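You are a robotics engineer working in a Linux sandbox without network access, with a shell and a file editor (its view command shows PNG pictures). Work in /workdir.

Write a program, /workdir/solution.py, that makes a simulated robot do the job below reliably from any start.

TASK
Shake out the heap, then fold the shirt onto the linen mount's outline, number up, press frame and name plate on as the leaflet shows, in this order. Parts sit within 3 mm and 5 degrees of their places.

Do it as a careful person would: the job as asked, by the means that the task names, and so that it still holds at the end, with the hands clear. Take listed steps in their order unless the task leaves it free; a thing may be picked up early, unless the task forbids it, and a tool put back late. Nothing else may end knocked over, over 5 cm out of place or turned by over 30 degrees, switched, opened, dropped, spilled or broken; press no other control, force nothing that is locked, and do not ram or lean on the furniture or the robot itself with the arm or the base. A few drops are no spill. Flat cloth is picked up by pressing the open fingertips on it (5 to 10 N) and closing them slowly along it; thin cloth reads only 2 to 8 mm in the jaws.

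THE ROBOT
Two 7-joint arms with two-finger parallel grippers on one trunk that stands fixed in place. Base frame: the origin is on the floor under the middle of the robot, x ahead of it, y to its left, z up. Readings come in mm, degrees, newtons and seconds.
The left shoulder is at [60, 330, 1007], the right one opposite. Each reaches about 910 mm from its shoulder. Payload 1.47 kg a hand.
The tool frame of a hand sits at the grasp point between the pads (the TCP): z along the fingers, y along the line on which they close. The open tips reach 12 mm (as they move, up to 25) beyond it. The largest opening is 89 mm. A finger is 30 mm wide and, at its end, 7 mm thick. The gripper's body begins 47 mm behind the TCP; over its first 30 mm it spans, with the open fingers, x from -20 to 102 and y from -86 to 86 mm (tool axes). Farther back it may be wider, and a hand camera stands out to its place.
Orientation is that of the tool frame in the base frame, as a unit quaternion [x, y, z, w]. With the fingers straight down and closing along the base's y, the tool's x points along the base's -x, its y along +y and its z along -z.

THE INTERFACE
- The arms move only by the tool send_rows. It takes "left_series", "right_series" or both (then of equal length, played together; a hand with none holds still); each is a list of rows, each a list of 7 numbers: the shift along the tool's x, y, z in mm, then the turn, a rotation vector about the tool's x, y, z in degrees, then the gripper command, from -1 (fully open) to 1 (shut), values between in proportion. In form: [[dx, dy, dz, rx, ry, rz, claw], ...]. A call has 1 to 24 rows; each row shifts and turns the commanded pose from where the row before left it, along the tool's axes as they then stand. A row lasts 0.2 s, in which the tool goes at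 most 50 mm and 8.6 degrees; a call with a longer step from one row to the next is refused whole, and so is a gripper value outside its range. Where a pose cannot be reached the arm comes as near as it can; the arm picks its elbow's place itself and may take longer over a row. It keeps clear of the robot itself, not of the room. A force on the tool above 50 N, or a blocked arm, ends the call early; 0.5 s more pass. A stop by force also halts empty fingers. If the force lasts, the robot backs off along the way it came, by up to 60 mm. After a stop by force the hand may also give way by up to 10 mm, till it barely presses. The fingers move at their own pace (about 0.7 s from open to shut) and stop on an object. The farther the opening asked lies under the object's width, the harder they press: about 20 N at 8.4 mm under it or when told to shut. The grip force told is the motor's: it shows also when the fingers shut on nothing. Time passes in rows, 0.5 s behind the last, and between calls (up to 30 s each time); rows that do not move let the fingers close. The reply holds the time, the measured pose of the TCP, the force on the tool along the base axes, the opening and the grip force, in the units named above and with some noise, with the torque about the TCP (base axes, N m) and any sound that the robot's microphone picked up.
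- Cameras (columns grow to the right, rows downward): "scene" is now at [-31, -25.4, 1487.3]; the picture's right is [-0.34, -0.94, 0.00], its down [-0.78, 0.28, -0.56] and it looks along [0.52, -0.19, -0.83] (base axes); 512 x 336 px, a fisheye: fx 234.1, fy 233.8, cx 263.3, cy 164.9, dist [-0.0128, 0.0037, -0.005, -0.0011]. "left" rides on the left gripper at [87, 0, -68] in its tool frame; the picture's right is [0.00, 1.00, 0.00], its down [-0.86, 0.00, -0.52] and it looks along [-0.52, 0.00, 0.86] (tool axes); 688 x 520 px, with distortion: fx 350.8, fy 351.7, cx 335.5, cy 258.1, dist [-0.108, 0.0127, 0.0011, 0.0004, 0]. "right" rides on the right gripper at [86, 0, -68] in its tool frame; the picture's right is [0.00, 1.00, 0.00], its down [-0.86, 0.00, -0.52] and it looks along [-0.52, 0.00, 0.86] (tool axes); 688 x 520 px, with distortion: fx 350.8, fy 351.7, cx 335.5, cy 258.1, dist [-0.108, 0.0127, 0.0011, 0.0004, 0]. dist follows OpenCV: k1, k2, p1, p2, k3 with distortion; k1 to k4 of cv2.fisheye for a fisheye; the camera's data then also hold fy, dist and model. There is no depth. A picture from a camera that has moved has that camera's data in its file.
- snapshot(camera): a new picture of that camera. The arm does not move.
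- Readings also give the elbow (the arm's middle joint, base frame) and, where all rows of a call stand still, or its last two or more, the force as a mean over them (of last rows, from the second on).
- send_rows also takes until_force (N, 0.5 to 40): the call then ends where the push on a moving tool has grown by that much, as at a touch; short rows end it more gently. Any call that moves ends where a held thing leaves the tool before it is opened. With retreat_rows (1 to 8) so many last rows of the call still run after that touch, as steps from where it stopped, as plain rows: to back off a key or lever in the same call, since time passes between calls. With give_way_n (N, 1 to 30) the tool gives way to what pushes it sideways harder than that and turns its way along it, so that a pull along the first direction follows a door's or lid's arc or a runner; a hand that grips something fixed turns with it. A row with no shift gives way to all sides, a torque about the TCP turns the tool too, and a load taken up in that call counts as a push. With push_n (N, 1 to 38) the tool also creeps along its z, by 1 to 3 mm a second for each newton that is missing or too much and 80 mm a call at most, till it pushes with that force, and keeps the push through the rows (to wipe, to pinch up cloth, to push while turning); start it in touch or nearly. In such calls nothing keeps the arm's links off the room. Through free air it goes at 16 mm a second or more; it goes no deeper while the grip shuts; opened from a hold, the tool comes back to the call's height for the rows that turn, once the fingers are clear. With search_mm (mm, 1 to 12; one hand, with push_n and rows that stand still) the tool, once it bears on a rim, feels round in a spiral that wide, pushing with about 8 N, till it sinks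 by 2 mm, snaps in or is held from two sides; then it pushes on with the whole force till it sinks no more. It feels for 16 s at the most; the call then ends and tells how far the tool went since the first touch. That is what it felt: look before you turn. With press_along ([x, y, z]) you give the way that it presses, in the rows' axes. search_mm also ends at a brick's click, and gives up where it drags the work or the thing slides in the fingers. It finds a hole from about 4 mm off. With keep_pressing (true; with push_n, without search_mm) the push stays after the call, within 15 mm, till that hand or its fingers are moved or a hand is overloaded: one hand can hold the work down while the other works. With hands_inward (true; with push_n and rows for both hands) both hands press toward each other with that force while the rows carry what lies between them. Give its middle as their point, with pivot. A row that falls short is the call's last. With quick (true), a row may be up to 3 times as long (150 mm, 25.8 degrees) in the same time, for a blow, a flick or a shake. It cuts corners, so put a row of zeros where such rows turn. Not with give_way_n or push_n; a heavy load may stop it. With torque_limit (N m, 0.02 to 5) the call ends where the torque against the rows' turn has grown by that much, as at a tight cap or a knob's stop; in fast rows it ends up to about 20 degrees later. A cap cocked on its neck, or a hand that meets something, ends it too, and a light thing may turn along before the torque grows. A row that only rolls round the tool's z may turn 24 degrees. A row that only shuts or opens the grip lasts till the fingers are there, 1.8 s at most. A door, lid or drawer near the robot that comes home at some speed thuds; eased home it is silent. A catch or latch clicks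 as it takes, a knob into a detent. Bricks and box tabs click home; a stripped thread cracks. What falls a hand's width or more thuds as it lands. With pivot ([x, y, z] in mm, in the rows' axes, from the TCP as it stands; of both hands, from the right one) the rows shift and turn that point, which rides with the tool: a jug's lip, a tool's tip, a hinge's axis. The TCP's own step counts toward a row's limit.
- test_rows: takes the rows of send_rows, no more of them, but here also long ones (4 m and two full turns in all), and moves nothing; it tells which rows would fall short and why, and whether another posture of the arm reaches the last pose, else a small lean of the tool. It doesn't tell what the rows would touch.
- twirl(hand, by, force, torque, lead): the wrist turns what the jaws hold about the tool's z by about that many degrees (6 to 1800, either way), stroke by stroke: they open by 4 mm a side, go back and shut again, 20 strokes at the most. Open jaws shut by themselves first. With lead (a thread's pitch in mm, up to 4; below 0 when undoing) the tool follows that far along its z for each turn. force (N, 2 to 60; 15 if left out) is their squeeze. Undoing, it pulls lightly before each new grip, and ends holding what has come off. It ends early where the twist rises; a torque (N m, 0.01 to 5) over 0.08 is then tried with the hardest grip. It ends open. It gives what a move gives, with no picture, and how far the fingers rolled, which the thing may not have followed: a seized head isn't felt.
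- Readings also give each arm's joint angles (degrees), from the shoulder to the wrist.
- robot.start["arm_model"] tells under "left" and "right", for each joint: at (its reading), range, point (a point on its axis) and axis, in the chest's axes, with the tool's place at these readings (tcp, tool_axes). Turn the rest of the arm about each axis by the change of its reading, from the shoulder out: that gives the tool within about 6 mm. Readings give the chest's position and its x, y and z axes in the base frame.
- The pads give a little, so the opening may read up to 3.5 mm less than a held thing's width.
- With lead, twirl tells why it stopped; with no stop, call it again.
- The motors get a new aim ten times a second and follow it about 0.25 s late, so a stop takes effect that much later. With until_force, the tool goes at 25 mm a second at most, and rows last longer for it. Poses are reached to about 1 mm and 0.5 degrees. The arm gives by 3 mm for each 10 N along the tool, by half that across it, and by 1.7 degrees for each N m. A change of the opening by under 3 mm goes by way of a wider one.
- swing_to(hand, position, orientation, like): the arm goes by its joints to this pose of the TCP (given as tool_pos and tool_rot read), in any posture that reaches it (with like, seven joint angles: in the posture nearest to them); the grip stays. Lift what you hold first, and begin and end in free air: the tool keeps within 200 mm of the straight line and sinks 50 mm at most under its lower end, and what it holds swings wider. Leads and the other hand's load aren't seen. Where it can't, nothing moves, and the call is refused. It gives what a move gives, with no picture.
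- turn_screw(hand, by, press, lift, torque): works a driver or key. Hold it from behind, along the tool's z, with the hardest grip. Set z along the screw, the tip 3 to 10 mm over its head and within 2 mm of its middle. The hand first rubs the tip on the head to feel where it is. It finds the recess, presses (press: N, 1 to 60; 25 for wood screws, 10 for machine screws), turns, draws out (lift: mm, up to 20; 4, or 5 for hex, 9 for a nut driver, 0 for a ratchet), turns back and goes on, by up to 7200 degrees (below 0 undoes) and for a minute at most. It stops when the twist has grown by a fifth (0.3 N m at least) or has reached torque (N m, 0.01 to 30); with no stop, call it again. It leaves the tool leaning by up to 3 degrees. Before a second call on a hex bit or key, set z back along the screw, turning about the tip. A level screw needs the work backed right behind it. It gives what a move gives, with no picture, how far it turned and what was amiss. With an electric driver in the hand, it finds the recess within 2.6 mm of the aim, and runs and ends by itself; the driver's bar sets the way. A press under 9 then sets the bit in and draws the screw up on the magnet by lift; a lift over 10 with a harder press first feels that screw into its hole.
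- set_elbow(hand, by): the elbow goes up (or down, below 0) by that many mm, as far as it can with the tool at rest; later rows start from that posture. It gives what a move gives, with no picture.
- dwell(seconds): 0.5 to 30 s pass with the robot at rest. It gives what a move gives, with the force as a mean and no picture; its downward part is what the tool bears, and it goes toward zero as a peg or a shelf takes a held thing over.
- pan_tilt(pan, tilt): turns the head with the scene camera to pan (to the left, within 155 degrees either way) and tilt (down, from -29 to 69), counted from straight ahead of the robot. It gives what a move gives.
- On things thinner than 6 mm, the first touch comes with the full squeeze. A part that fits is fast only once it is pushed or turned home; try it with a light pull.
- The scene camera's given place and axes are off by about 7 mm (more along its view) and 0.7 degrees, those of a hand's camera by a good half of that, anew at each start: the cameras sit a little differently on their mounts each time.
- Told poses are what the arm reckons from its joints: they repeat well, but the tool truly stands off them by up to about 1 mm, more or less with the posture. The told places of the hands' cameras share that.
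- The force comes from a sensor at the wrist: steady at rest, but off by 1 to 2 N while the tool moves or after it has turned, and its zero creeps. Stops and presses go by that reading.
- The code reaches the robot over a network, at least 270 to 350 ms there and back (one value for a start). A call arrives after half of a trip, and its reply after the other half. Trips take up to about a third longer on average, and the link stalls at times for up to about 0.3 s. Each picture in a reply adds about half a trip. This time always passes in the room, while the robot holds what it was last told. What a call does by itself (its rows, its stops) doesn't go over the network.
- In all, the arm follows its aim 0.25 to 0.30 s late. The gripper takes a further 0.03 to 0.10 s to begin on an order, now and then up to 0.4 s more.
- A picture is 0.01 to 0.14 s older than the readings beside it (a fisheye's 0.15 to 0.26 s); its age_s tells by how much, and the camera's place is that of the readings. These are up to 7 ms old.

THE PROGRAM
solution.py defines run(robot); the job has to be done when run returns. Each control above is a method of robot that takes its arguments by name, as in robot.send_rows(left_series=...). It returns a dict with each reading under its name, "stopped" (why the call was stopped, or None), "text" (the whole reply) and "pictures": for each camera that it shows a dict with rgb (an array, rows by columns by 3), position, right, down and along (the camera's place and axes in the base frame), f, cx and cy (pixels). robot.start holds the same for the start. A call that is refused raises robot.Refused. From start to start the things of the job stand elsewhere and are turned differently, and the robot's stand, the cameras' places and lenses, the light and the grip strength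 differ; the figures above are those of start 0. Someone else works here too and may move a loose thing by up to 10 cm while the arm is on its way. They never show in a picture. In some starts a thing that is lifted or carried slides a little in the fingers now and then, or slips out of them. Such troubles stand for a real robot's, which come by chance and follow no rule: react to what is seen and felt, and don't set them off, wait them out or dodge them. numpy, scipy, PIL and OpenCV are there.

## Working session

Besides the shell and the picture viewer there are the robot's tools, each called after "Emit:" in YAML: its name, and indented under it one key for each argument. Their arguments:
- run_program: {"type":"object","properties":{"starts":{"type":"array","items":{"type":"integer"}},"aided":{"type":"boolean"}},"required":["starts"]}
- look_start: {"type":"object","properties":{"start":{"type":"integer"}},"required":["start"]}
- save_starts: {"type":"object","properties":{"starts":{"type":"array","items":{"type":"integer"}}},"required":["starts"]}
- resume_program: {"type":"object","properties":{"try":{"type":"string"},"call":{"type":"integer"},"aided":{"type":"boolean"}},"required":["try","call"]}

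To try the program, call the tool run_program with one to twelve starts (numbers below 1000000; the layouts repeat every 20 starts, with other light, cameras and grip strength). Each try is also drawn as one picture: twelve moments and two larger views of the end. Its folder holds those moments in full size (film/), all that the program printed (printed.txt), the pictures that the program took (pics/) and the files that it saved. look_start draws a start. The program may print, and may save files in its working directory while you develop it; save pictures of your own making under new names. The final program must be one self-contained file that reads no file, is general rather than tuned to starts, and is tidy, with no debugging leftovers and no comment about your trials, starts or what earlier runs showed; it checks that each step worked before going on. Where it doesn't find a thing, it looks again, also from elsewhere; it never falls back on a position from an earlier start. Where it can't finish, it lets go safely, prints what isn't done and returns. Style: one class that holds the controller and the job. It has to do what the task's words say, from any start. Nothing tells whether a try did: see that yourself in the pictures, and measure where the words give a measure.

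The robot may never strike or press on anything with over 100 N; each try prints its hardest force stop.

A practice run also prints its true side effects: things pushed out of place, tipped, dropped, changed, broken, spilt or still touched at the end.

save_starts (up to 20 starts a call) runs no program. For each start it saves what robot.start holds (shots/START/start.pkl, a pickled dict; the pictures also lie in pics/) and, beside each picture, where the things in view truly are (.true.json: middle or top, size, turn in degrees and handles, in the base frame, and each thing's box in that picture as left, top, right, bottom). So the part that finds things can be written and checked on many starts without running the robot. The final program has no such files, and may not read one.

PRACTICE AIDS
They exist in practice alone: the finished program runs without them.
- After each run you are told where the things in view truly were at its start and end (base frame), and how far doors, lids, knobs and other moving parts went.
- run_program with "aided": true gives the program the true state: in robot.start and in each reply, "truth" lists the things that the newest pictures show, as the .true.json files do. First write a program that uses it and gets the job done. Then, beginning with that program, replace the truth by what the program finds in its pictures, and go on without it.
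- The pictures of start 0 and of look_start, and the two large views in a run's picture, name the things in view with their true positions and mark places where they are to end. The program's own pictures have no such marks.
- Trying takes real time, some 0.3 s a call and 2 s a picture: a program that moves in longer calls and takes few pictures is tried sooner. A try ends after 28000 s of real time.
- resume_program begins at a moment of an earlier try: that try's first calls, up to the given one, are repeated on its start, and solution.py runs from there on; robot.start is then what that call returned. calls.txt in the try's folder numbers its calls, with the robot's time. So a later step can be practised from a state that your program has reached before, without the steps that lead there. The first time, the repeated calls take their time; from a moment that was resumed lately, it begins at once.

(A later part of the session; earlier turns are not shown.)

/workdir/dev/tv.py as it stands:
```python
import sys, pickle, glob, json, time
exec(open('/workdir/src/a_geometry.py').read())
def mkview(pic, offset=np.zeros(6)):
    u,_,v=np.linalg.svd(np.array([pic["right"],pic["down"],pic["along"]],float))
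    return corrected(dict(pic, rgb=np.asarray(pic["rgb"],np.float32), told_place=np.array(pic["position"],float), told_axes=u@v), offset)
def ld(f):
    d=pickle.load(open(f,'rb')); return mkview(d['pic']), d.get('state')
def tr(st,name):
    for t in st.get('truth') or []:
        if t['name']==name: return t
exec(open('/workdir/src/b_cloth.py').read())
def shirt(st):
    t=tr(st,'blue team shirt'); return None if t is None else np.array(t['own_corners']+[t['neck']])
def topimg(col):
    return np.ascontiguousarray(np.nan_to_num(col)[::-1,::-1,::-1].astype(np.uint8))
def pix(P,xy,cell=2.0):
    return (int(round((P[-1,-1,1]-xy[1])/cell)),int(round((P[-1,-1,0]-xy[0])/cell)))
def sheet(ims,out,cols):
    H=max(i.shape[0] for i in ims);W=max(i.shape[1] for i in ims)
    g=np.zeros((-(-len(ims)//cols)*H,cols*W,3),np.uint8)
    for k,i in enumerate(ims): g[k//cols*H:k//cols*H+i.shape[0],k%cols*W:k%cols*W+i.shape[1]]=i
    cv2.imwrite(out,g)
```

```bash
cd /workdir; cat dev/hooks.py dev/t1.py dev/build.sh dev/sheet.py dev/sub.py
```

```text
# ======== development hooks ========
import os, time, pickle, traceback
class Dev(ShirtFramer):
    CAP = 1e9
    def __init__(self, robot):
        super().__init__(robot)
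        m = re.search(r"start(\d+)", os.getcwd())
        self.sid = int(m.group(1)) if m else -1
        self.logf, self.t0, self.k, self.stack, self.truth = open("log.txt", "a"), time.time(), 0, [], {}
        for name in dir(ShirtFramer):
            if name[0] != "_" and name not in QUIET and callable(getattr(ShirtFramer, name)):
                setattr(self, name, self.traced(name, getattr(self, name)))
    def note(self, *a): print(*a, file=self.logf, flush=True)
    def brief(self, v):
        if isinstance(v, Cloth): return f"Cloth(A={len(v.points)*4/100:.0f},print={len(v.print)*4})"
        if isinstance(v, np.ndarray): return str(np.round(v, 1).tolist()) if v.size < 13 else f"arr{v.shape}"
        if isinstance(v, dict): return "view" if "rgb" in v else "{" + ",".join(f"{k}:{self.brief(x)}" for k, x in v.items()) + "}"
        if isinstance(v, (list, tuple)): return "(" + ",".join(map(self.brief, v)) + ")"
        if isinstance(v, float): return f"{v:.1f}"
        return getattr(v, "__name__", None) or str(v)
    def traced(self, name, f):
        def g(*a, **kw):
            self.note(" " * len(self.stack) + f"> {name}{self.brief(a)} {self.brief(kw) if kw else ''}"); self.stack.append(name)
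            try: r = f(*a, **kw)
            except Mishap as e:
                self.note(" " * len(self.stack) + f"! {name}: {e}"); raise
            finally: self.stack.pop()
            if r is not None: self.note(" " * len(self.stack) + f"< {name} = {self.brief(r)}")
            return r
        return g
    def keep(self, r):
        for t in r.get("truth") or []: self.truth[t["name"]] = t
    def call(self, control, **kw):
        if time.time() - self.t0 > self.CAP:
            self.note("TIME CAP"); raise SystemExit
        super().call(control, **kw); self.k += 1
        r = self.reading; self.keep(r)
        opts = {k: v for k, v in kw.items() if "series" not in k and k not in ("orientation", "like")}
        n = max([len(v) for k, v in kw.items() if "series" in k] + [0])
        s = f"      #{self.k} {control} {n} {self.brief(opts)} t={r['clock']} real={time.time()-self.t0:.0f}"
        for h in HANDS:
            if h + "_series" in kw:
                p = np.array(r[h + "_tool_pos"]); a = self.aim[h]
                s += f"\n         {h[0]} {np.round(p).astype(int).tolist()} h{a.heading:.0f} l{a.lean:.0f} e{np.round(p - self.sent[h][0],1).tolist()} F{r[h+'_force']} g{r[h+'_finger_gap']}/{r[h+'_finger_force']:.0f} q{np.round(r[h+'_joint angles']).astype(int).tolist()} el{np.round(r[h+'_elbow']).astype(int).tolist()}"
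        extra = [l for l in r["text"].split("\n") if not re.match(r"(clock|left_|right_|chest|head|left joints|right joints)", l)]
        if extra: s += "\n         TEXT " + " | ".join(extra)[:400]
        self.note(s)
    def look(self, camera):
        snap = self.robot.snapshot
        class Tap:
            def snapshot(_, camera):
                self.shot = snap(camera=camera); return self.shot
        robot, self.robot = self.robot, Tap()
        try: view = super().look(camera)
        finally: self.robot = robot
        self.k += 1; self.keep(self.shot)
        tag = "-".join([s for s in self.stack if s not in ("run", "look_down", "see_shirt", "see_hanging")][-1:])
        name = f"p{self.k:03d}_{tag}_{camera[0]}"
        cv2.imwrite(name + ".png", np.asarray(self.shot["pictures"][camera]["rgb"])[:, :, ::-1])
        pickle.dump(dict(view={k: v for k, v in view.items() if k != "rgb"}, truth=self.shot.get("truth"), aim={h: tuple(p) for h, p in self.aim.items()},
                         mount=self.mount, frame=self.frame, lane=self.lane, table=self.table, offset=self.offset), open(name + ".pkl", "wb"))
        t = [t for t in self.shot.get("truth") or [] if t["name"] == "blue team shirt"]
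        self.note("      pic", name, *([np.array(t[0]["own_corners"] + [t[0]["neck"]]).astype(int).tolist(), {k: v for k, v in t[0].items() if k not in ("name", "centre", "corners", "own_corners", "neck", "box")}] if t else []))
        return view
    def film(self, tag):
        self.stack.append(tag); self.look("scene"); self.stack.pop()
QUIET = "pick_tip call measured holds plan row play move take_up_pose shifted ground reach tips resting look look_down in_line span trace shake release hem_spots note".split()
def run(robot):
    job = Trial(robot)
    try: job.run()
    except SystemExit: pass
    except Exception:
        job.note(traceback.format_exc()); print("CRASH")
class Trial(Dev):
    CAP = 4500
    def __init__(self, robot):
        super().__init__(robot)
        i = STARTS.index(self.sid) if self.sid in STARTS else 0
        self.two_handed = i % 2 == 0
        self.side_heading = None if i % 4 < 2 else 0.0
        self.lay_speed = (50, 75, 110)[i % 3]
        self.collar_inset, self.collar_gap = ((20, 50.0), (28, 66.0))[(i // 2 + i // 4) % 2]
        self.note("variant", self.two_handed, self.side_heading, self.lay_speed, self.collar_inset, self.collar_gap)
    def release(self, hands, away=(0.0, 0.0)):
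        if self.stack and self.stack[-1] in ("fold_over", "turn_onto_mount"):
            self.play(); self.film("held")
        super().release(hands, away)
STARTS = [0, 1, 2, 5, 6, 7, 8, 9, 11, 13, 16, 19]
#!/bin/sh
# usage: build.sh trialfile
cd /workdir; cat src/[a-y]_*.py dev/hooks.py "$1" > solution.py; python3 -m py_compile solution.py && wc -l solution.py
"""usage: sheet.py out cols cell files(pkl)...  hand pictures as top views, scene pictures as they are"""
import sys, pickle, numpy as np, cv2
exec(open('/workdir/dev/tv.py').read())
def ld2(f):
    d=pickle.load(open(f,'rb')); d['view']['rgb']=cv2.imread(f[:-4]+'.png')[:,:,::-1].astype(np.float32); return d['view'],d
def ground(d,xy):
    return 740+np.where(beyond(d['frame'],FRAME,xy)<0,83,18*(beyond(d['mount'],PAD,xy)<0)+9*(beyond(d['mount'],LINEN,xy)<0))
def tile(f,cell,half=(300,330),marks=True):
    v,d=ld2(f)
    if f[-5]=='s' or d['lane'] is None:
        im=cv2.imread(f[:-4]+'.png'); 
        if f[-5]=='s': im=im[:300,90:420]
        im=cv2.resize(im,(int(2*half[1]/cell),int(2*half[0]/cell)),interpolation=cv2.INTER_CUBIC)
    else:
        c=np.array([468 if half[0]>=290 else v['place'][0],v['place'][1]]); P=grid(c-half,c+half,cell)
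        im=topimg(sample(v,at(P,(ground(d,P) if beyond(d['mount'],PAD,c)<0 else 740)+3)))
        s=shirt(d)
        if s is not None and marks:
            for k,p in enumerate(s): cv2.putText(im,'hhssn'[k],tuple(np.add(pix(P,p,cell),(-3,3))),0,0.38,(0,255,255))
    p=f.split('/'); cv2.putText(im,p[-2].split('start')[-1]+' '+p[-1][1:-6],(2,12),0,0.42,(255,255,255),1,cv2.LINE_AA)
    return im
if __name__=='__main__':
    import os
    half=tuple(map(int,os.environ.get('HALF','300,330').split(',')))
    sheet([tile(f,float(sys.argv[3]),half,not os.environ.get('NOMARK')) for f in sys.argv[4:]],sys.argv[1],int(sys.argv[2]))
def sub(f,a,b,count=1):
    f=f if '/' in f else __import__('glob').glob('/workdir/src/'+f+'_*.py')[0]
    s=open(f).read(); assert s.count(a)>=1,a; assert count!=1 or s.count(a)==1,('many',a); open(f,'w').write(s.replace(a,b))
```

```bash
cd /workdir; cat dev/e7.py; ls runs/012_start9 | head -120; ls runs/012_start9/film
```

```text
PARK = {h: ([400, 330 * SIDE[h], 1150], outward(h)) for h in HANDS}
FR, NP = "glazed box frame", "name plate"
def run(robot):
    b = Base(robot)
    for h in HANDS: b.swing(h, *PARK[h], like=[10, -20, 0, 110, 0, 90, 95])
    b.call("pan_tilt", pan=-8, tilt=52)
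    b.snap("scene", "start")
    def pose(n):
        t = b.truth(n); return np.array(t["centre"]) * [1, 1, 0], rot("z", t["yaw"] + 90)
    off, poff = {16: ((0, 1.5), (0, 0)), 9: ((1.5, 0), (1.5, 0)), 11: ((0, 3), (0, 1.5)), 7: ((3, 0), (0, 3)), 5: ((0, 0), (3, 0)), 36: ((4, 4), (2, 2))}[b.sid]
    fc, Rf = pose(FR); mc, _ = pose("linen mount"); nc, Rn = pose(NP)
    b.go({h: ([400, 330 * SIDE[h] - 60, 1100], down(180)) for h in HANDS} | FAST, tag="mid")
    if fc[1] < -380:
        h = "right"; g = fc + Rf @ [0, 117, 0]; R = Rf @ down(180); d = np.array([95.0, 0, 0]) * 0 + Y * 60
        b.go({h: (g + Z * 930, R, 45)} | FAST, {h: (g + Z * 857,)}, {h: (g + Z * 837,), "step": 10}, {h: (None, None, 0)}, dict(rows=3), tag="grip1")
        b.go({h: (g + Z * 843,), "step": 3}, {h: (g + Z * 843 + d,), "step": 15}, dict(rows=2), tag="slide"); b.tell(FR, "box frame board", NP)
        b.go({h: (g + Z * 837,), "step": 3}, {h: (None, None, 45), "rows": 3}, {h: (g + d + Z * 950,)}, PARK | FAST)
        b.snap("scene", "slid"); b.tell(FR, "box frame board", NP)
        fc, Rf = pose(FR)
        # second leg: left hand on the near wall, right hand on the right wall
        G = {"left": (np.array([-137, 100, 841.5]), outward("left", 30)), "right": (np.array([115, -117, 837.0]), down(180))}
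        def at(c, R, dz=0, gap=None): return {h: (c + R @ G[h][0] + Z * dz, R @ G[h][1], gap) for h in HANDS}
        b.go({"right": ([420, -400, 1100], down(180)), "left": ([400, 50, 1100], outward("left", 30))} | FAST, at(fc, Rf, 70, 45) | FAST, at(fc, Rf, 20), at(fc, Rf) | dict(step=10), at(fc, Rf, gap=0), dict(rows=3), tag="grip2")
        c2 = np.array([430, -250, 0.0])
        b.go(at(fc, Rf, 10) | dict(step=5), at(fc, Rf, 105) | dict(step=20), at(c2, np.eye(3), 105) | dict(step=25), dict(rows=2), tag="carry2"); b.snap("scene", "carry"); b.tell(FR)
        b.go(at(fc, Rf, 105) | dict(step=25), at(fc + Y * 50, Rf, 10) | dict(step=20), at(fc + Y * 50, Rf, 0) | dict(step=4), at(fc + Y * 50, Rf, 0, 45), dict(rows=2), at(fc + Y * 50, Rf, 70), tag="down2")
        b.go({"left": ([400, 50, 1050], down(180)), "right": ([400, -400, 1050], down(180))} | FAST)
        b.snap("scene", "slid"); b.tell(FR, "box frame board", NP)
        fc, Rf = pose(FR)
    G = {h: (np.array([0, 117 * SIDE[h], 837.0]), down(180)) for h in HANDS}
    def at(c, R, dz=0, gap=None): return {h: (c + R @ G[h][0] + Z * dz, R @ G[h][1], gap) for h in HANDS}
    tgt = mc + [*off, 0]; I = np.eye(3)
    if fc[1] < -400: G["left"] = (np.array([-90, 117, 837.0]), down(180)); G["right"] = (np.array([90, -117, 837.0]), down(180))
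    b.go(at(fc + Y * 50, Rf, 70, 45) | FAST, at(fc, Rf, 25), at(fc, Rf) | dict(step=10), at(fc, Rf, gap=0), dict(rows=3), tag="grip")
    b.go(at(fc, Rf, 10) | dict(step=5), at(fc + Y * 30, Rf, 40) | dict(step=20), at(fc + Y * 70, Rf, 110) | dict(step=25), at(tgt, I, 110) | dict(step=35), at(tgt, I, 25) | dict(step=20), dict(rows=3), tag="over"); b.tell(FR)
    b.go(at(tgt, I, 0) | dict(step=2), until_force=6, tag="touch"); b.tell(FR)
    snap = "snap" in b.last["text"]
    for f in (10, 20):
        if snap: break
        b.go({h: () for h in HANDS} | dict(rows=5), push_n=f, tag=f"push{f}"); b.tell(FR); snap = "snap" in b.last["text"]
    if not snap:
        b.go({h: (b.aim[h][0] + Z * 3,) for h in HANDS}, tag="ease")
        dz = b.aim["left"][0][2] - 837
        b.go(at(mc, I, dz) | dict(step=1), tag="centre"); b.go(at(mc, I, 0) | dict(step=2), until_force=6, tag="touch"); b.tell(FR)
    b.go({h: (None, None, 45) for h in HANDS}, dict(rows=2), {h: (b.aim[h][0] + Z * 80,) for h in HANDS}, {h: ([400, 330 * SIDE[h], 1100], down(180)) for h in HANDS} | FAST, tag="open")
    b.snap("scene", "pressed"); b.tell(FR, NP)
    nc, Rn = pose(NP); fc, Rf = pose(FR)
    h = "left" if mc[1] > 300 else "right"
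    Rg = outward(h, 30, -90, 90); Rn = Rn @ Rg
    b.go({OTHER[h]: ([450, 400 * SIDE[OTHER[h]], 1150],), h: ([380, nc[1], 980], Rn, 36)} | FAST, {h: (nc + Z * 850, Rn, 36)} | FAST, tag="plate"); b.snap(h, "plate")
    b.go({h: (nc + Z * 800,)}, {h: (nc + Z * 784,), "step": 8}, {h: (None, None, 0)}, dict(rows=4), tag="grip"); b.snap(h, "grip")
    b.go({h: (nc + Z * 800,), "step": 8}, {h: (nc + Z * 900,)}, tag="lift"); b.snap(h, "lifted"); b.tell(NP)
    seat = fc + Rf @ [-137, 0, 0] + [*poff, 0]; top = 832
    b.go({h: ([380, (nc[1] + seat[1]) / 2 if h == "left" else -250, 930],)}, {h: (seat + Z * 930, Rf @ Rg)}, {h: (seat + Z * (top + 45),)}, tag="overseat")
    b.snap(h, "seat"); b.tell(NP)
    b.go({h: (seat + Z * (top + 35),), "step": 5})
    b.go({h: (), "rows": 3}, push_n=12, search_mm=5, press_along=[float(v) for v in b.aim[h][1].T @ -Z], tag="search"); b.tell(NP)
    b.snap(h, "in")
    b.go({h: (None, None, 30)}, dict(rows=2), {h: (b.aim[h][0] + Z * 15,)}, {h: (None, None, 0), "rows": 3}, tag="open"); b.snap(h, "in"); b.tell(NP)
    b.go({h: (b.aim[h][0] - Z * 20,), "step": 2}, until_force=15, tag="press"); b.tell(NP)
    b.go({h: (b.aim[h][0] + Z * 60, None, 60)}); b.snap(h, "end"); b.tell(NP, FR)
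calls.txt
film
film.png
log.txt
p004_survey_s.pkl
p004_survey_s.png
p006_search_l.pkl
p006_search_l.png
p008_calibrate_l.pkl
p008_calibrate_l.png
p010_calibrate_l.pkl
p010_calibrate_l.png
p012_calibrate_l.pkl
p012_calibrate_l.png
p014_search_r.pkl
p014_search_r.png
p016_calibrate_r.pkl
p016_calibrate_r.png
p018_calibrate_r.pkl
p018_calibrate_r.png
p020_calibrate_r.pkl
p020_calibrate_r.png
p023_shake_out_r.pkl
p023_shake_out_r.png
p027_dangle_s.pkl
p027_dangle_s.png
p029_dangle_l.pkl
p029_dangle_l.png
p037_shake_out_r.pkl
p037_shake_out_r.png
p045_shake_out_r.pkl
p045_shake_out_r.png
p049_hang_by_hem_s.pkl
p049_hang_by_hem_s.png
p052_swap_hands_l.pkl
p052_swap_hands_l.png
p056_hang_by_hem_s.pkl
p056_hang_by_hem_s.png
p059_shake_out_r.pkl
p059_shake_out_r.png
p063_held_s.pkl
p063_held_s.png
p067_held_s.pkl
p067_held_s.png
p069_fold_r.pkl
p069_fold_r.png
p073_held_s.pkl
p073_held_s.png
p077_held_s.pkl
p077_held_s.png
p079_fold_r.pkl
p079_fold_r.png
p083_held_s.pkl
p083_held_s.png
p085_fold_r.pkl
p085_fold_r.png
p089_turn_onto_mount_s.pkl
p089_turn_onto_mount_s.png
p091_held_s.pkl
p091_held_s.png
p093_fold_l.pkl
p093_fold_l.png
pics
printed.txt
solution.py
00_0s.png
01_16s.png
02_40s.png
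03_64s.png
04_84s.png
05_109s.png
06_144s.png
07_170s.png
08_180s.png
09_207s.png
10_243s.png
11_258s.png
```

```bash
cd /workdir; python3 dev/sheet.py /tmp/a.png 4 1.5 runs/012_start9/p0{59,63,67,69,73,77,79,83,85,89,91,93}_*.pkl; grep -n -A200 "> fold(" runs/012_start9/log.txt | cut -c1-260 | head -150
```

```text
184: > fold(Cloth(A=1381,print=0),[711.6, -55.6, 179.3]) 
185-  > fold_side(Cloth(A=1381,print=0),[711.6, -55.6, 179.3],-1) 
186-   > pinch({right:[362.7, -230.7]},{right:0.0}) 
187-      #60 send_rows 9 {quick:True} t=163.3 real=1639
188-         l [400, 373, 1120] h90 l0 e[0.1, 0.8, -0.4] F[-0.5, 0.6, 0.3] g44.9/0 q[-3, -25, -3, 116, -1, 89, 84] el[-17, 329, 1295]
189-         r [362, -230, 770] h0 l0 e[-0.6, 0.2, -0.8] F[0.0, -1.8, 0.4] g40.1/0 q[32, -3, -14, 160, -1, 23, 19] el[97, -322, 1302]
190-      #61 send_rows 7 {push_n:6} t=167.2 real=1693
191-         r [364, -229, 768] h0 l0 e[1.3, 1.4, -2.9] F[-0.5, -0.7, 5.1] g4.1/24 q[32, -2, -14, 160, -1, 22, 19] el[100, -320, 1302]
192-   > fold_over({right:[364.8, -56.3]}) 
193-      #62 send_rows 10 {} t=170.1 real=1729
194-         r [364, -57, 774] h0 l0 e[-0.6, -0.7, -2.2] F[-0.2, -2.4, 2.3] g4.1/24 q[42, 10, 0, 142, -1, 28, 43] el[137, -261, 1286]
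195-      pic p063_held_s [[705, 83, 762], [668, -196, 760], [367, -69, 750], [381, 88, 741], [293, -58, 742]] {'top_z': 783.0, 'lies_open': 0.72}
196-   > pinch({right:[679.9, -198.1]},{right:0.0}) 
197-      #64 send_rows 14 {quick:True} t=174.4 real=1767
198-         r [679, -200, 767] h0 l0 e[-0.9, -2.0, -3.4] F[-0.2, -1.7, 0.6] g40.1/0 q[20, 46, -10, 84, 9, 51, 7] el[295, -256, 1174]
199-      #65 send_rows 7 {push_n:6} t=177.7 real=1806
200-         r [681, -196, 766] h0 l0 e[0.8, 2.1, -4.1] F[-0.1, 0.5, 6.0] g2.0/22 q[20, 46, -10, 84, 9, 50, 7] el[295, -255, 1173]
201-   > fold_over({right:[681.1, -96.4]}) 
202-      #66 send_rows 5 {} t=179.8 real=1828
203-         r [680, -98, 772] h0 l0 e[-1.5, -1.6, -4.4] F[-0.2, -1.9, 0.5] g2.0/22 q[26, 51, -9, 74, 8, 55, 16] el[297, -221, 1150]
204-      pic p067_held_s [[705, 78, 763], [665, -99, 764], [367, -80, 750], [381, 88, 741], [293, -58, 742]] {'top_z': 783.0, 'lies_open': 0.69}
205-  > see_shirt([509.1, -53.2]) 
206-      #68 send_rows 12 {quick:True} t=183.7 real=1855
207-         l [400, 372, 1121] h90 l0 e[0.0, -0.4, 0.6] F[-0.3, 0.2, 0.4] g44.9/0 q[-3, -25, -3, 116, -1, 89, 84] el[-17, 329, 1295]
208-         r [448, -56, 1165] h0 l-18 e[0.2, -2.7, -3.3] F[-0.2, -1.8, 0.1] g88.7/0 q[44, -10, -3, 100, -12, 77, 43] el[62, -332, 1305]
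209-      pic p069_fold_r [[703, 76, 764], [662, -94, 765], [367, -80, 750], [381, 88, 741], [293, -58, 742]] {'top_z': 783.0, 'lies_open': 0.7}
210-  < see_shirt = Cloth(A=1046,print=0)
211-  > fold_side(Cloth(A=1046,print=0),[711.6, -55.6, 179.3],1) 
212-   > pinch({left:[343.6, 100.7]},{left:0.0}) 
213-      #70 send_rows 16 {quick:True} t=188.4 real=1866
214-         l [344, 102, 787] h0 l0 e[0.4, 1.7, -1.8] F[-1.1, -0.7, -0.3] g40.1/0 q[26, 1, 13, 151, -1, 28, 40] el[106, 295, 1299]
215-         r [400, -427, 1119] h-90 l0 e[-0.5, 0.7, -0.7] F[-0.2, -0.3, -0.2] g45.2/0 q[18, -27, -25, 114, -11, 90, 85] el[-18, -379, 1290]
216-      #71 send_rows 7 {push_n:6} t=192.9 real=1902
217-         l [344, 100, 775] h0 l0 e[0.8, -0.2, -13.6] F[-2.4, 0.8, 5.9] g3.7/25 q[26, 4, 13, 151, -3, 26, 41] el[118, 289, 1296]
218-   > fold_over({left:[342.1, -19.2]}) 
219-      #72 send_rows 7 {} t=195.2 real=1930
220-         l [343, -20, 775] h-0 l0 e[0.6, -0.4, -1.8] F[-1.0, -0.3, 0.0] g3.7/24 q[33, 16, 17, 133, -8, 31, 57] el[161, 245, 1274]
221-      pic p073_held_s [[695, 79, 762], [662, -94, 765], [367, -78, 750], [358, 20, 752], [293, -55, 742]] {'top_z': 782.0, 'lies_open': 0.55}
222-   > pinch({left:[683.3, 86.8]},{left:0.0}) 
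223-      #74 send_rows 15 {quick:True} t=199.7 real=1958
224-         l [683, 86, 768] h0 l0 e[-0.1, -0.3, -2.7] F[-0.8, -0.2, 1.3] g39.4/0 q[17, 53, 7, 71, -6, 56, 24] el[313, 247, 1141]
225-      #75 send_rows 7 {push_n:6} t=207.2 real=2087
226-         l [684, 84, 768] h0 l0 e[0.2, -2.7, -2.8] F[-1.6, -2.9, 6.4] g3.1/10 q[17, 54, 7, 70, -6, 56, 24] el[313, 246, 1139]
227-   > fold_over({left:[682.1, -13.3]}) 
228-      #76 send_rows 5 {} t=209.1 real=2105
229-         l [681, -10, 773] h0 l-2 e[-0.0, 2.9, -3.6] F[-1.5, 0.2, 1.9] g3.1/10 q[26, 62, 6, 55, -7, 62, 32] el[311, 201, 1100]
230-      pic p077_held_s [[694, -11, 756], [662, -90, 765], [367, -78, 750], [362, 20, 755], [293, -55, 743]] {'top_z': 781.0, 'lies_open': 0.52}
231-  > see_shirt([509.1, -53.2]) 
232-      #78 send_rows 14 {quick:True} t=213.9 real=2127
233-         l [399, 374, 1116] h90 l0 e[-1.0, 1.4, -3.7] F[-0.2, 0.2, 0.6] g45.2/0 q[9, -26, -12, 117, -5, 89, 88] el[-20, 353, 1293]
234-         r [449, -53, 1168] h0 l-18 e[1.4, 0.2, -0.5] F[0.0, -1.5, 0.6] g88.4/0 q[44, -10, -3, 99, -13, 77, 43] el[64, -330, 1305]
235-      pic p079_fold_r [[691, -21, 750], [662, -90, 765], [367, -78, 750], [362, 20, 755], [293, -55, 743]] {'top_z': 781.0, 'lies_open': 0.53}
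236-  < see_shirt = Cloth(A=775,print=0)
237-  > fold_hem(Cloth(A=775,print=0),[711.6, -55.6, 179.3]) 
238-   > pinch_pair([694.3, 13.8],[691.1, -117.9]) {lean:12}
239-    > pinch({left:[694.3, 13.8],right:[691.1, -117.9]},{left:88.6,right:-91.4},40.0,12) 
240-      #80 send_rows 11 {quick:True} t=217.6 real=2136
241-         l [694, 18, 774] h89 l12 e[0.0, -1.2, 0.4] F[0.0, 0.1, 1.4] g40.5/0 q[22, 58, 2, 62, 12, 55, 105] el[316, 225, 1118]
242-         r [689, -122, 773] h-91 l12 e[-1.7, 1.2, -0.5] F[-0.3, -0.1, 1.4] g39.4/0 q[23, 50, -12, 78, 27, 52, 90] el[300, -238, 1158]
243-      #81 send_rows 7 {push_n:6} t=222.5 real=2188
244-         l [695, 18, 770] h89 l12 e[0.6, -1.2, -3.3] F[-1.4, 0.8, 6.1] g2.7/24 q[22, 59, 2, 62, 12, 55, 105] el[317, 225, 1115]
245-         r [692, -122, 771] h-91 l12 e[1.2, 1.3, -2.1] F[-2.5, -0.4, 6.5] g2.4/24 q[23, 50, -12, 78, 27, 52, 90] el[301, -238, 1155]
246-   > fold_over({left:[316.6, 23.0],right:[313.4, -108.7]},18) 
247-      #82 send_rows 17 {} t=226.8 real=2237
248-         l [316, 29, 780] h89 l12 e[-0.5, 1.0, -2.4] F[0.6, 0.3, 1.3] g2.7/24 q[37, 5, 12, 151, 27, 16, 112] el[113, 276, 1295]
249-         r [312, -113, 778] h-91 l12 e[-0.8, 0.6, -3.6] F[0.2, 0.2, 0.3] g2.4/24 q[47, -4, -6, 162, 33, 16, 101] el[84, -312, 1303]
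250-      pic p083_held_s [[324, -4, 759], [326, -74, 752], [372, -80, 749], [360, 23, 749], [297, -56, 742]] {'top_z': 776.0, 'lies_open': 0.26}
251-  < fold_hem = [708.7, -52.4, 178.6]
252-  > see_shirt([405.1, -45.0],400) 
253-      #84 send_rows 14 {quick:True} t=231.6 real=2271
254-         l [401, 373, 1117] h90 l0 e[0.8, 1.1, -3.1] F[-0.2, 0.1, 0.5] g45.2/0 q[16, -26, -17, 116, -7, 90, 90] el[-17, 367, 1292]
255-         r [342, -45, 1044] h0 l-18 e[-1.1, 0.2, -3.9] F[-0.2, -1.8, 0.2] g88.7/0 q[53, -24, 0, 132, -16, 63, 59] el[17, -388, 1296]
256-      pic p085_fold_r [[321, -3, 768], [329, -74, 755], [373, -80, 749], [363, 23, 750], [297, -56, 742]] {'top_z': 790.0, 'lies_open': 0.26}
257-  < see_shirt = Cloth(A=410,print=0)
258-  > turn_onto_mount(Cloth(A=410,print=0),[708.7, -52.4, 178.6]) 
259-   > pinch_pair([316.6, 22.4],[311.8, -116.0]) {gap:50.0,lean:12}
260-    > pinch({left:[316.6, 22.4],right:[311.8, -116.0]},{left:88.0,right:-92.0},50.0,12) 
261-      #86 send_rows 11 {quick:True} t=235.3 real=2281
262-         l [319, 28, 773] h88 l12 e[2.3, 0.7, 0.2] F[0.0, 0.5, 4.9] g49.3/1 q[35, 6, 14, 151, 26, 16, 112] el[121, 272, 1292]
263-         r [312, -121, 774] h-92 l12 e[0.8, 0.3, 0.4] F[-0.4, 0.2, 2.1] g50.0/0 q[50, -4, -10, 163, 35, 15, 98] el[87, -312, 1303]
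264-      #87 send_rows 7 {push_n:6} t=243.2 real=2375
265-         l [317, 28, 773] h88 l12 e[0.6, 0.2, -0.4] F[0.5, 0.7, 5.6] g4.4/6 q[35, 6, 14, 151, 27, 15, 112] el[121, 272, 1292]
266-         r [313, -121, 772] h-92 l12 e[1.2, 0.6, -0.8] F[0.8, -0.8, 6.2] g3.7/24 q[50, -4, -10, 163, 35, 15, 98] el[88, -311, 1303]
267-      #88 send_rows 23 {} t=248.8 real=2420
268-         l [237, 325, 1029] h90 l12 e[0.6, -1.2, -1.3] F[0.2, 0.0, 0.5] g3.7/4 q[13, -65, -16, 151, -2, 92, 96] el[-175, 399, 1176]
269-         r [236, 178, 1028] h-78 l12 e[0.1, 1.0, -2.0] F[-0.3, -0.6, -0.4] g3.1/24 q[55, 4, 14, 106, 7, 61, 144] el[90, -266, 1296]
270-   > see_hanging((left,right)) 
271-      pic p089_turn_onto_mount_s [[235, 290, 1018], [223, 217, 993], [330, 122, 775], [226, 129, 770], [296, 59, 742]] {'top_z': 1033.0, 'lies_open': 0.23}
272-   < see_hanging = (246.4,0)
273-      #90 send_rows 13 {} t=252.9 real=2453
274-         l [466, 324, 804] h90 l12 e[0.5, -0.1, 1.1] F[-0.1, 0.2, 1.0] g3.7/4 q[29, 7, -32, 140, 27, 38, 65] el[143, 316, 1293]
275-         r [465, 176, 804] h-90 l12 e[0.7, 0.6, 0.6] F[-0.4, 0.2, 0.0] g3.1/24 q[44, 39, 6, 93, 7, 39, 134] el[217, -169, 1202]
276-      pic p091_held_s [[466, 289, 794], [456, 219, 779], [331, 123, 776], [231, 141, 778], [291, 65, 742]] {'top_z': 830.0, 'lies_open': 0.34}
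277-  > see_shirt([380.4, 250.2],400) 
278-      #92 send_rows 15 {quick:True} t=257.3 real=2475
279-         l [318, 250, 1049] h0 l-18 e[-0.6, -0.1, 0.3] F[-1.6, -0.5, 0.0] g88.7/0 q[46, -61, -14, 151, -24, 75, 41] el[-92, 504, 1195]
280-         r [400, -428, 1119] h-90 l0 e[0.5, -0.6, -1.1] F[-0.3, -0.4, -0.1] g44.9/0 q[18, -26, -26, 114, -11, 90, 85] el[-16, -379, 1291]
281-      pic p093_fold_l [[474, 286, 780], [451, 223, 781], [331, 123, 776], [230, 141, 777], [291, 65, 742]] {'top_z': 830.0, 'lies_open': 0.37}
282-  < see_shirt = Cloth(A=557,print=0)
```

View /tmp/a.png

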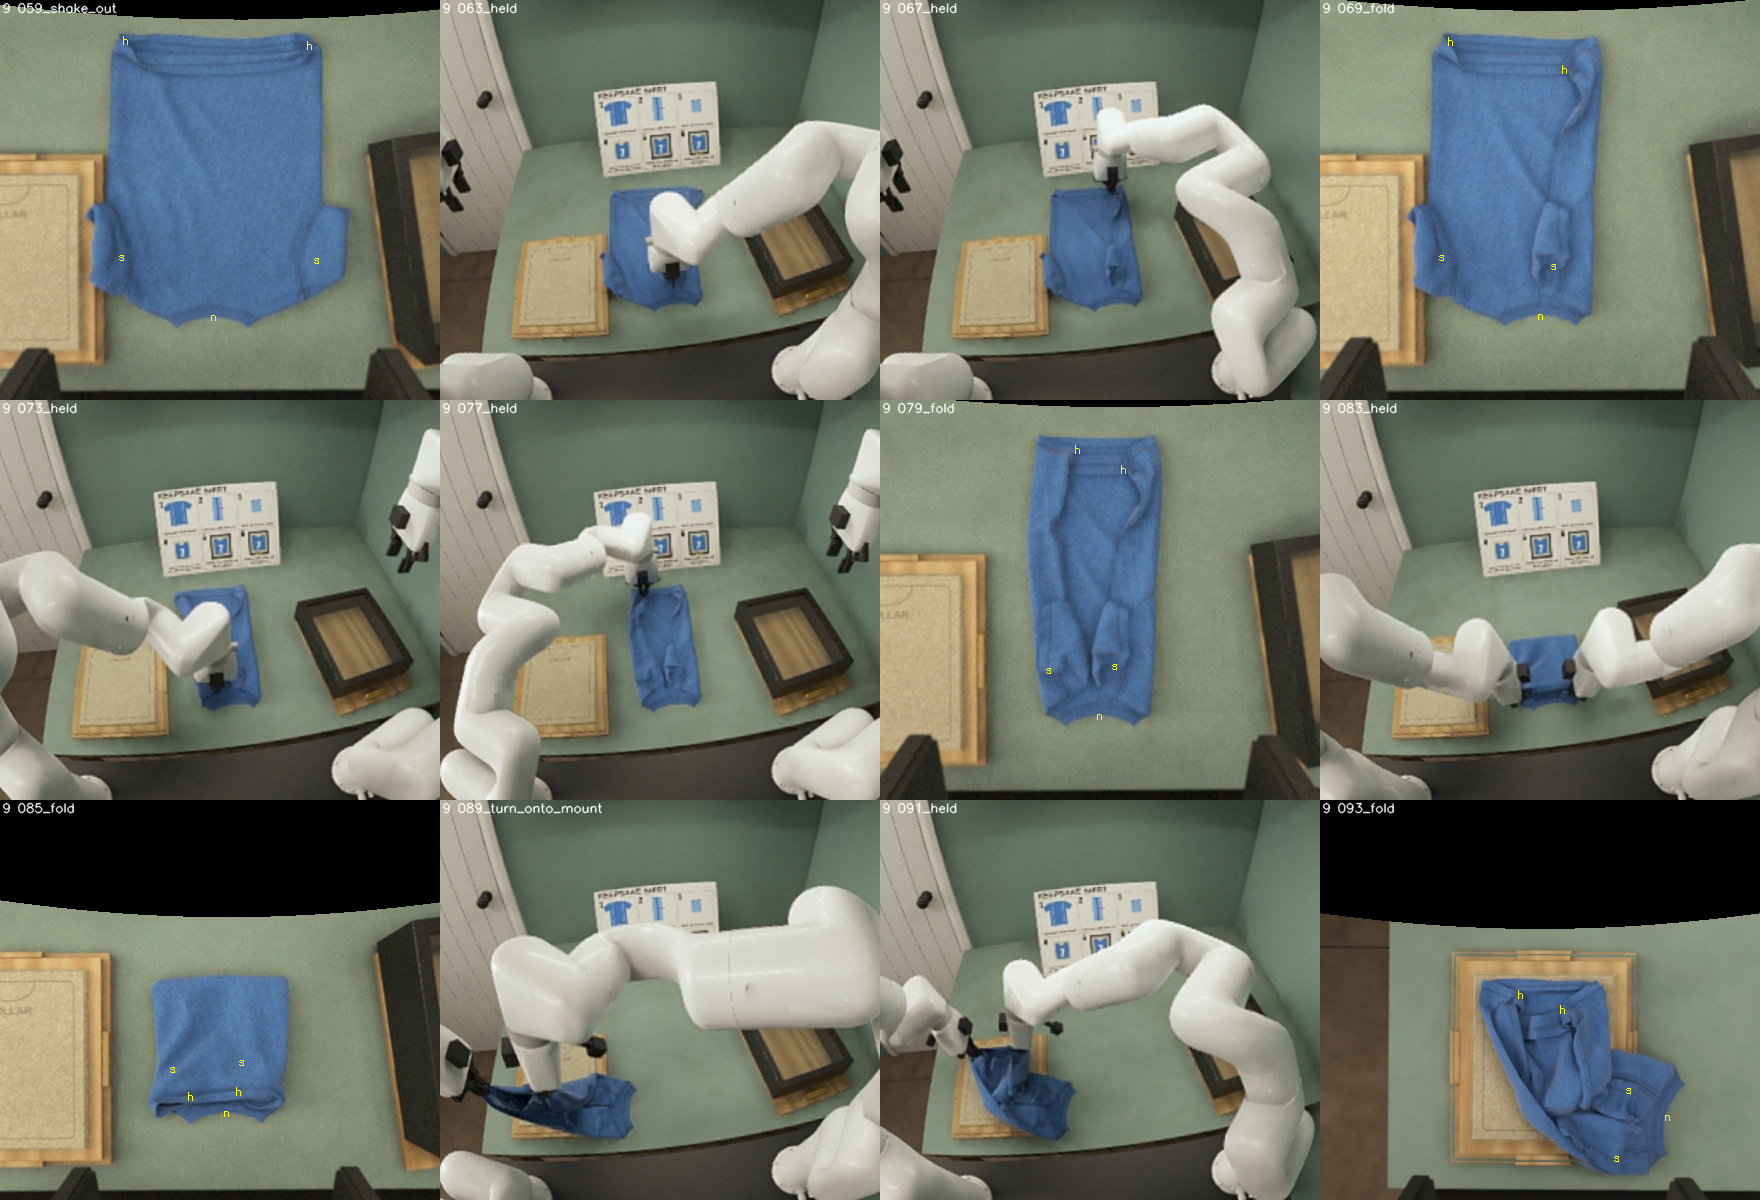

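```bash
cd /workdir; ls runs/012_start0/*.pkl runs/012_start1/*.pkl runs/012_start6/*.pkl | grep -E "fold|held|turn|shake_out" | tr '\n' ' '; python3 dev/sheet.py /tmp/a.png 5 1.8 $(ls runs/012_start0/*.pkl | grep -E "fold|held|turn|shake_out" | tail -10) $(ls runs/012_start1/*.pkl | grep -E "fold|held|turn|shake_out" | tail -10); ls /workdir/pics | head; ls start0/pics
```

```text
runs/012_start0/p023_shake_out_r.pkl runs/012_start0/p043_shake_out_r.pkl runs/012_start0/p050_shake_out_r.pkl runs/012_start0/p054_held_s.pkl runs/012_start0/p056_fold_r.pkl runs/012_start0/p060_held_s.pkl runs/012_start0/p062_fold_r.pkl runs/012_start0/p066_held_s.pkl runs/012_start0/p068_fold_r.pkl runs/012_start0/p073_turn_onto_mount_s.pkl runs/012_start0/p075_held_s.pkl runs/012_start0/p077_fold_l.pkl runs/012_start1/p023_shake_out_r.pkl runs/012_start1/p037_shake_out_r.pkl runs/012_start1/p045_shake_out_r.pkl runs/012_start1/p052_shake_out_r.pkl runs/012_start1/p056_held_s.pkl runs/012_start1/p063_shake_out_r.pkl runs/012_start1/p065_shake_out_r.pkl runs/012_start1/p079_shake_out_r.pkl runs/012_start1/p086_shake_out_r.pkl runs/012_start1/p088_shake_out_r.pkl runs/012_start1/p102_shake_out_r.pkl runs/012_start1/p110_shake_out_r.pkl runs/012_start1/p117_shake_out_r.pkl runs/012_start1/p121_held_s.pkl runs/012_start1/p127_held_s.pkl runs/012_start1/p129_fold_r.pkl runs/012_start1/p133_held_s.pkl runs/012_start1/p139_held_s.pkl runs/012_start1/p141_fold_r.pkl runs/012_start1/p145_held_s.pkl runs/012_start1/p147_fold_r.pkl runs/012_start1/p152_turn_onto_mount_s.pkl runs/012_start1/p154_held_s.pkl runs/012_start1/p156_fold_l.pkl runs/012_start6/p023_shake_out_r.pkl runs/012_start6/p037_shake_out_r.pkl runs/012_start6/p045_shake_out_r.pkl runs/012_start6/p059_shake_out_r.pkl runs/012_start6/p063_held_s.pkl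 runs/012_start6/p065_fold_r.pkl runs/012_start6/p072_shake_out_r.pkl runs/012_start6/p074_shake_out_r.pkl runs/012_start6/p088_shake_out_r.pkl runs/012_start6/p096_shake_out_r.pkl runs/012_start6/p122_shake_out_r.pkl runs/012_start6/p130_shake_out_r.pkl runs/012_start6/p137_shake_out_r.pkl 000_left.json
000_left.png
000_right.json
000_right.png
000_scene.json
000_scene.png
```

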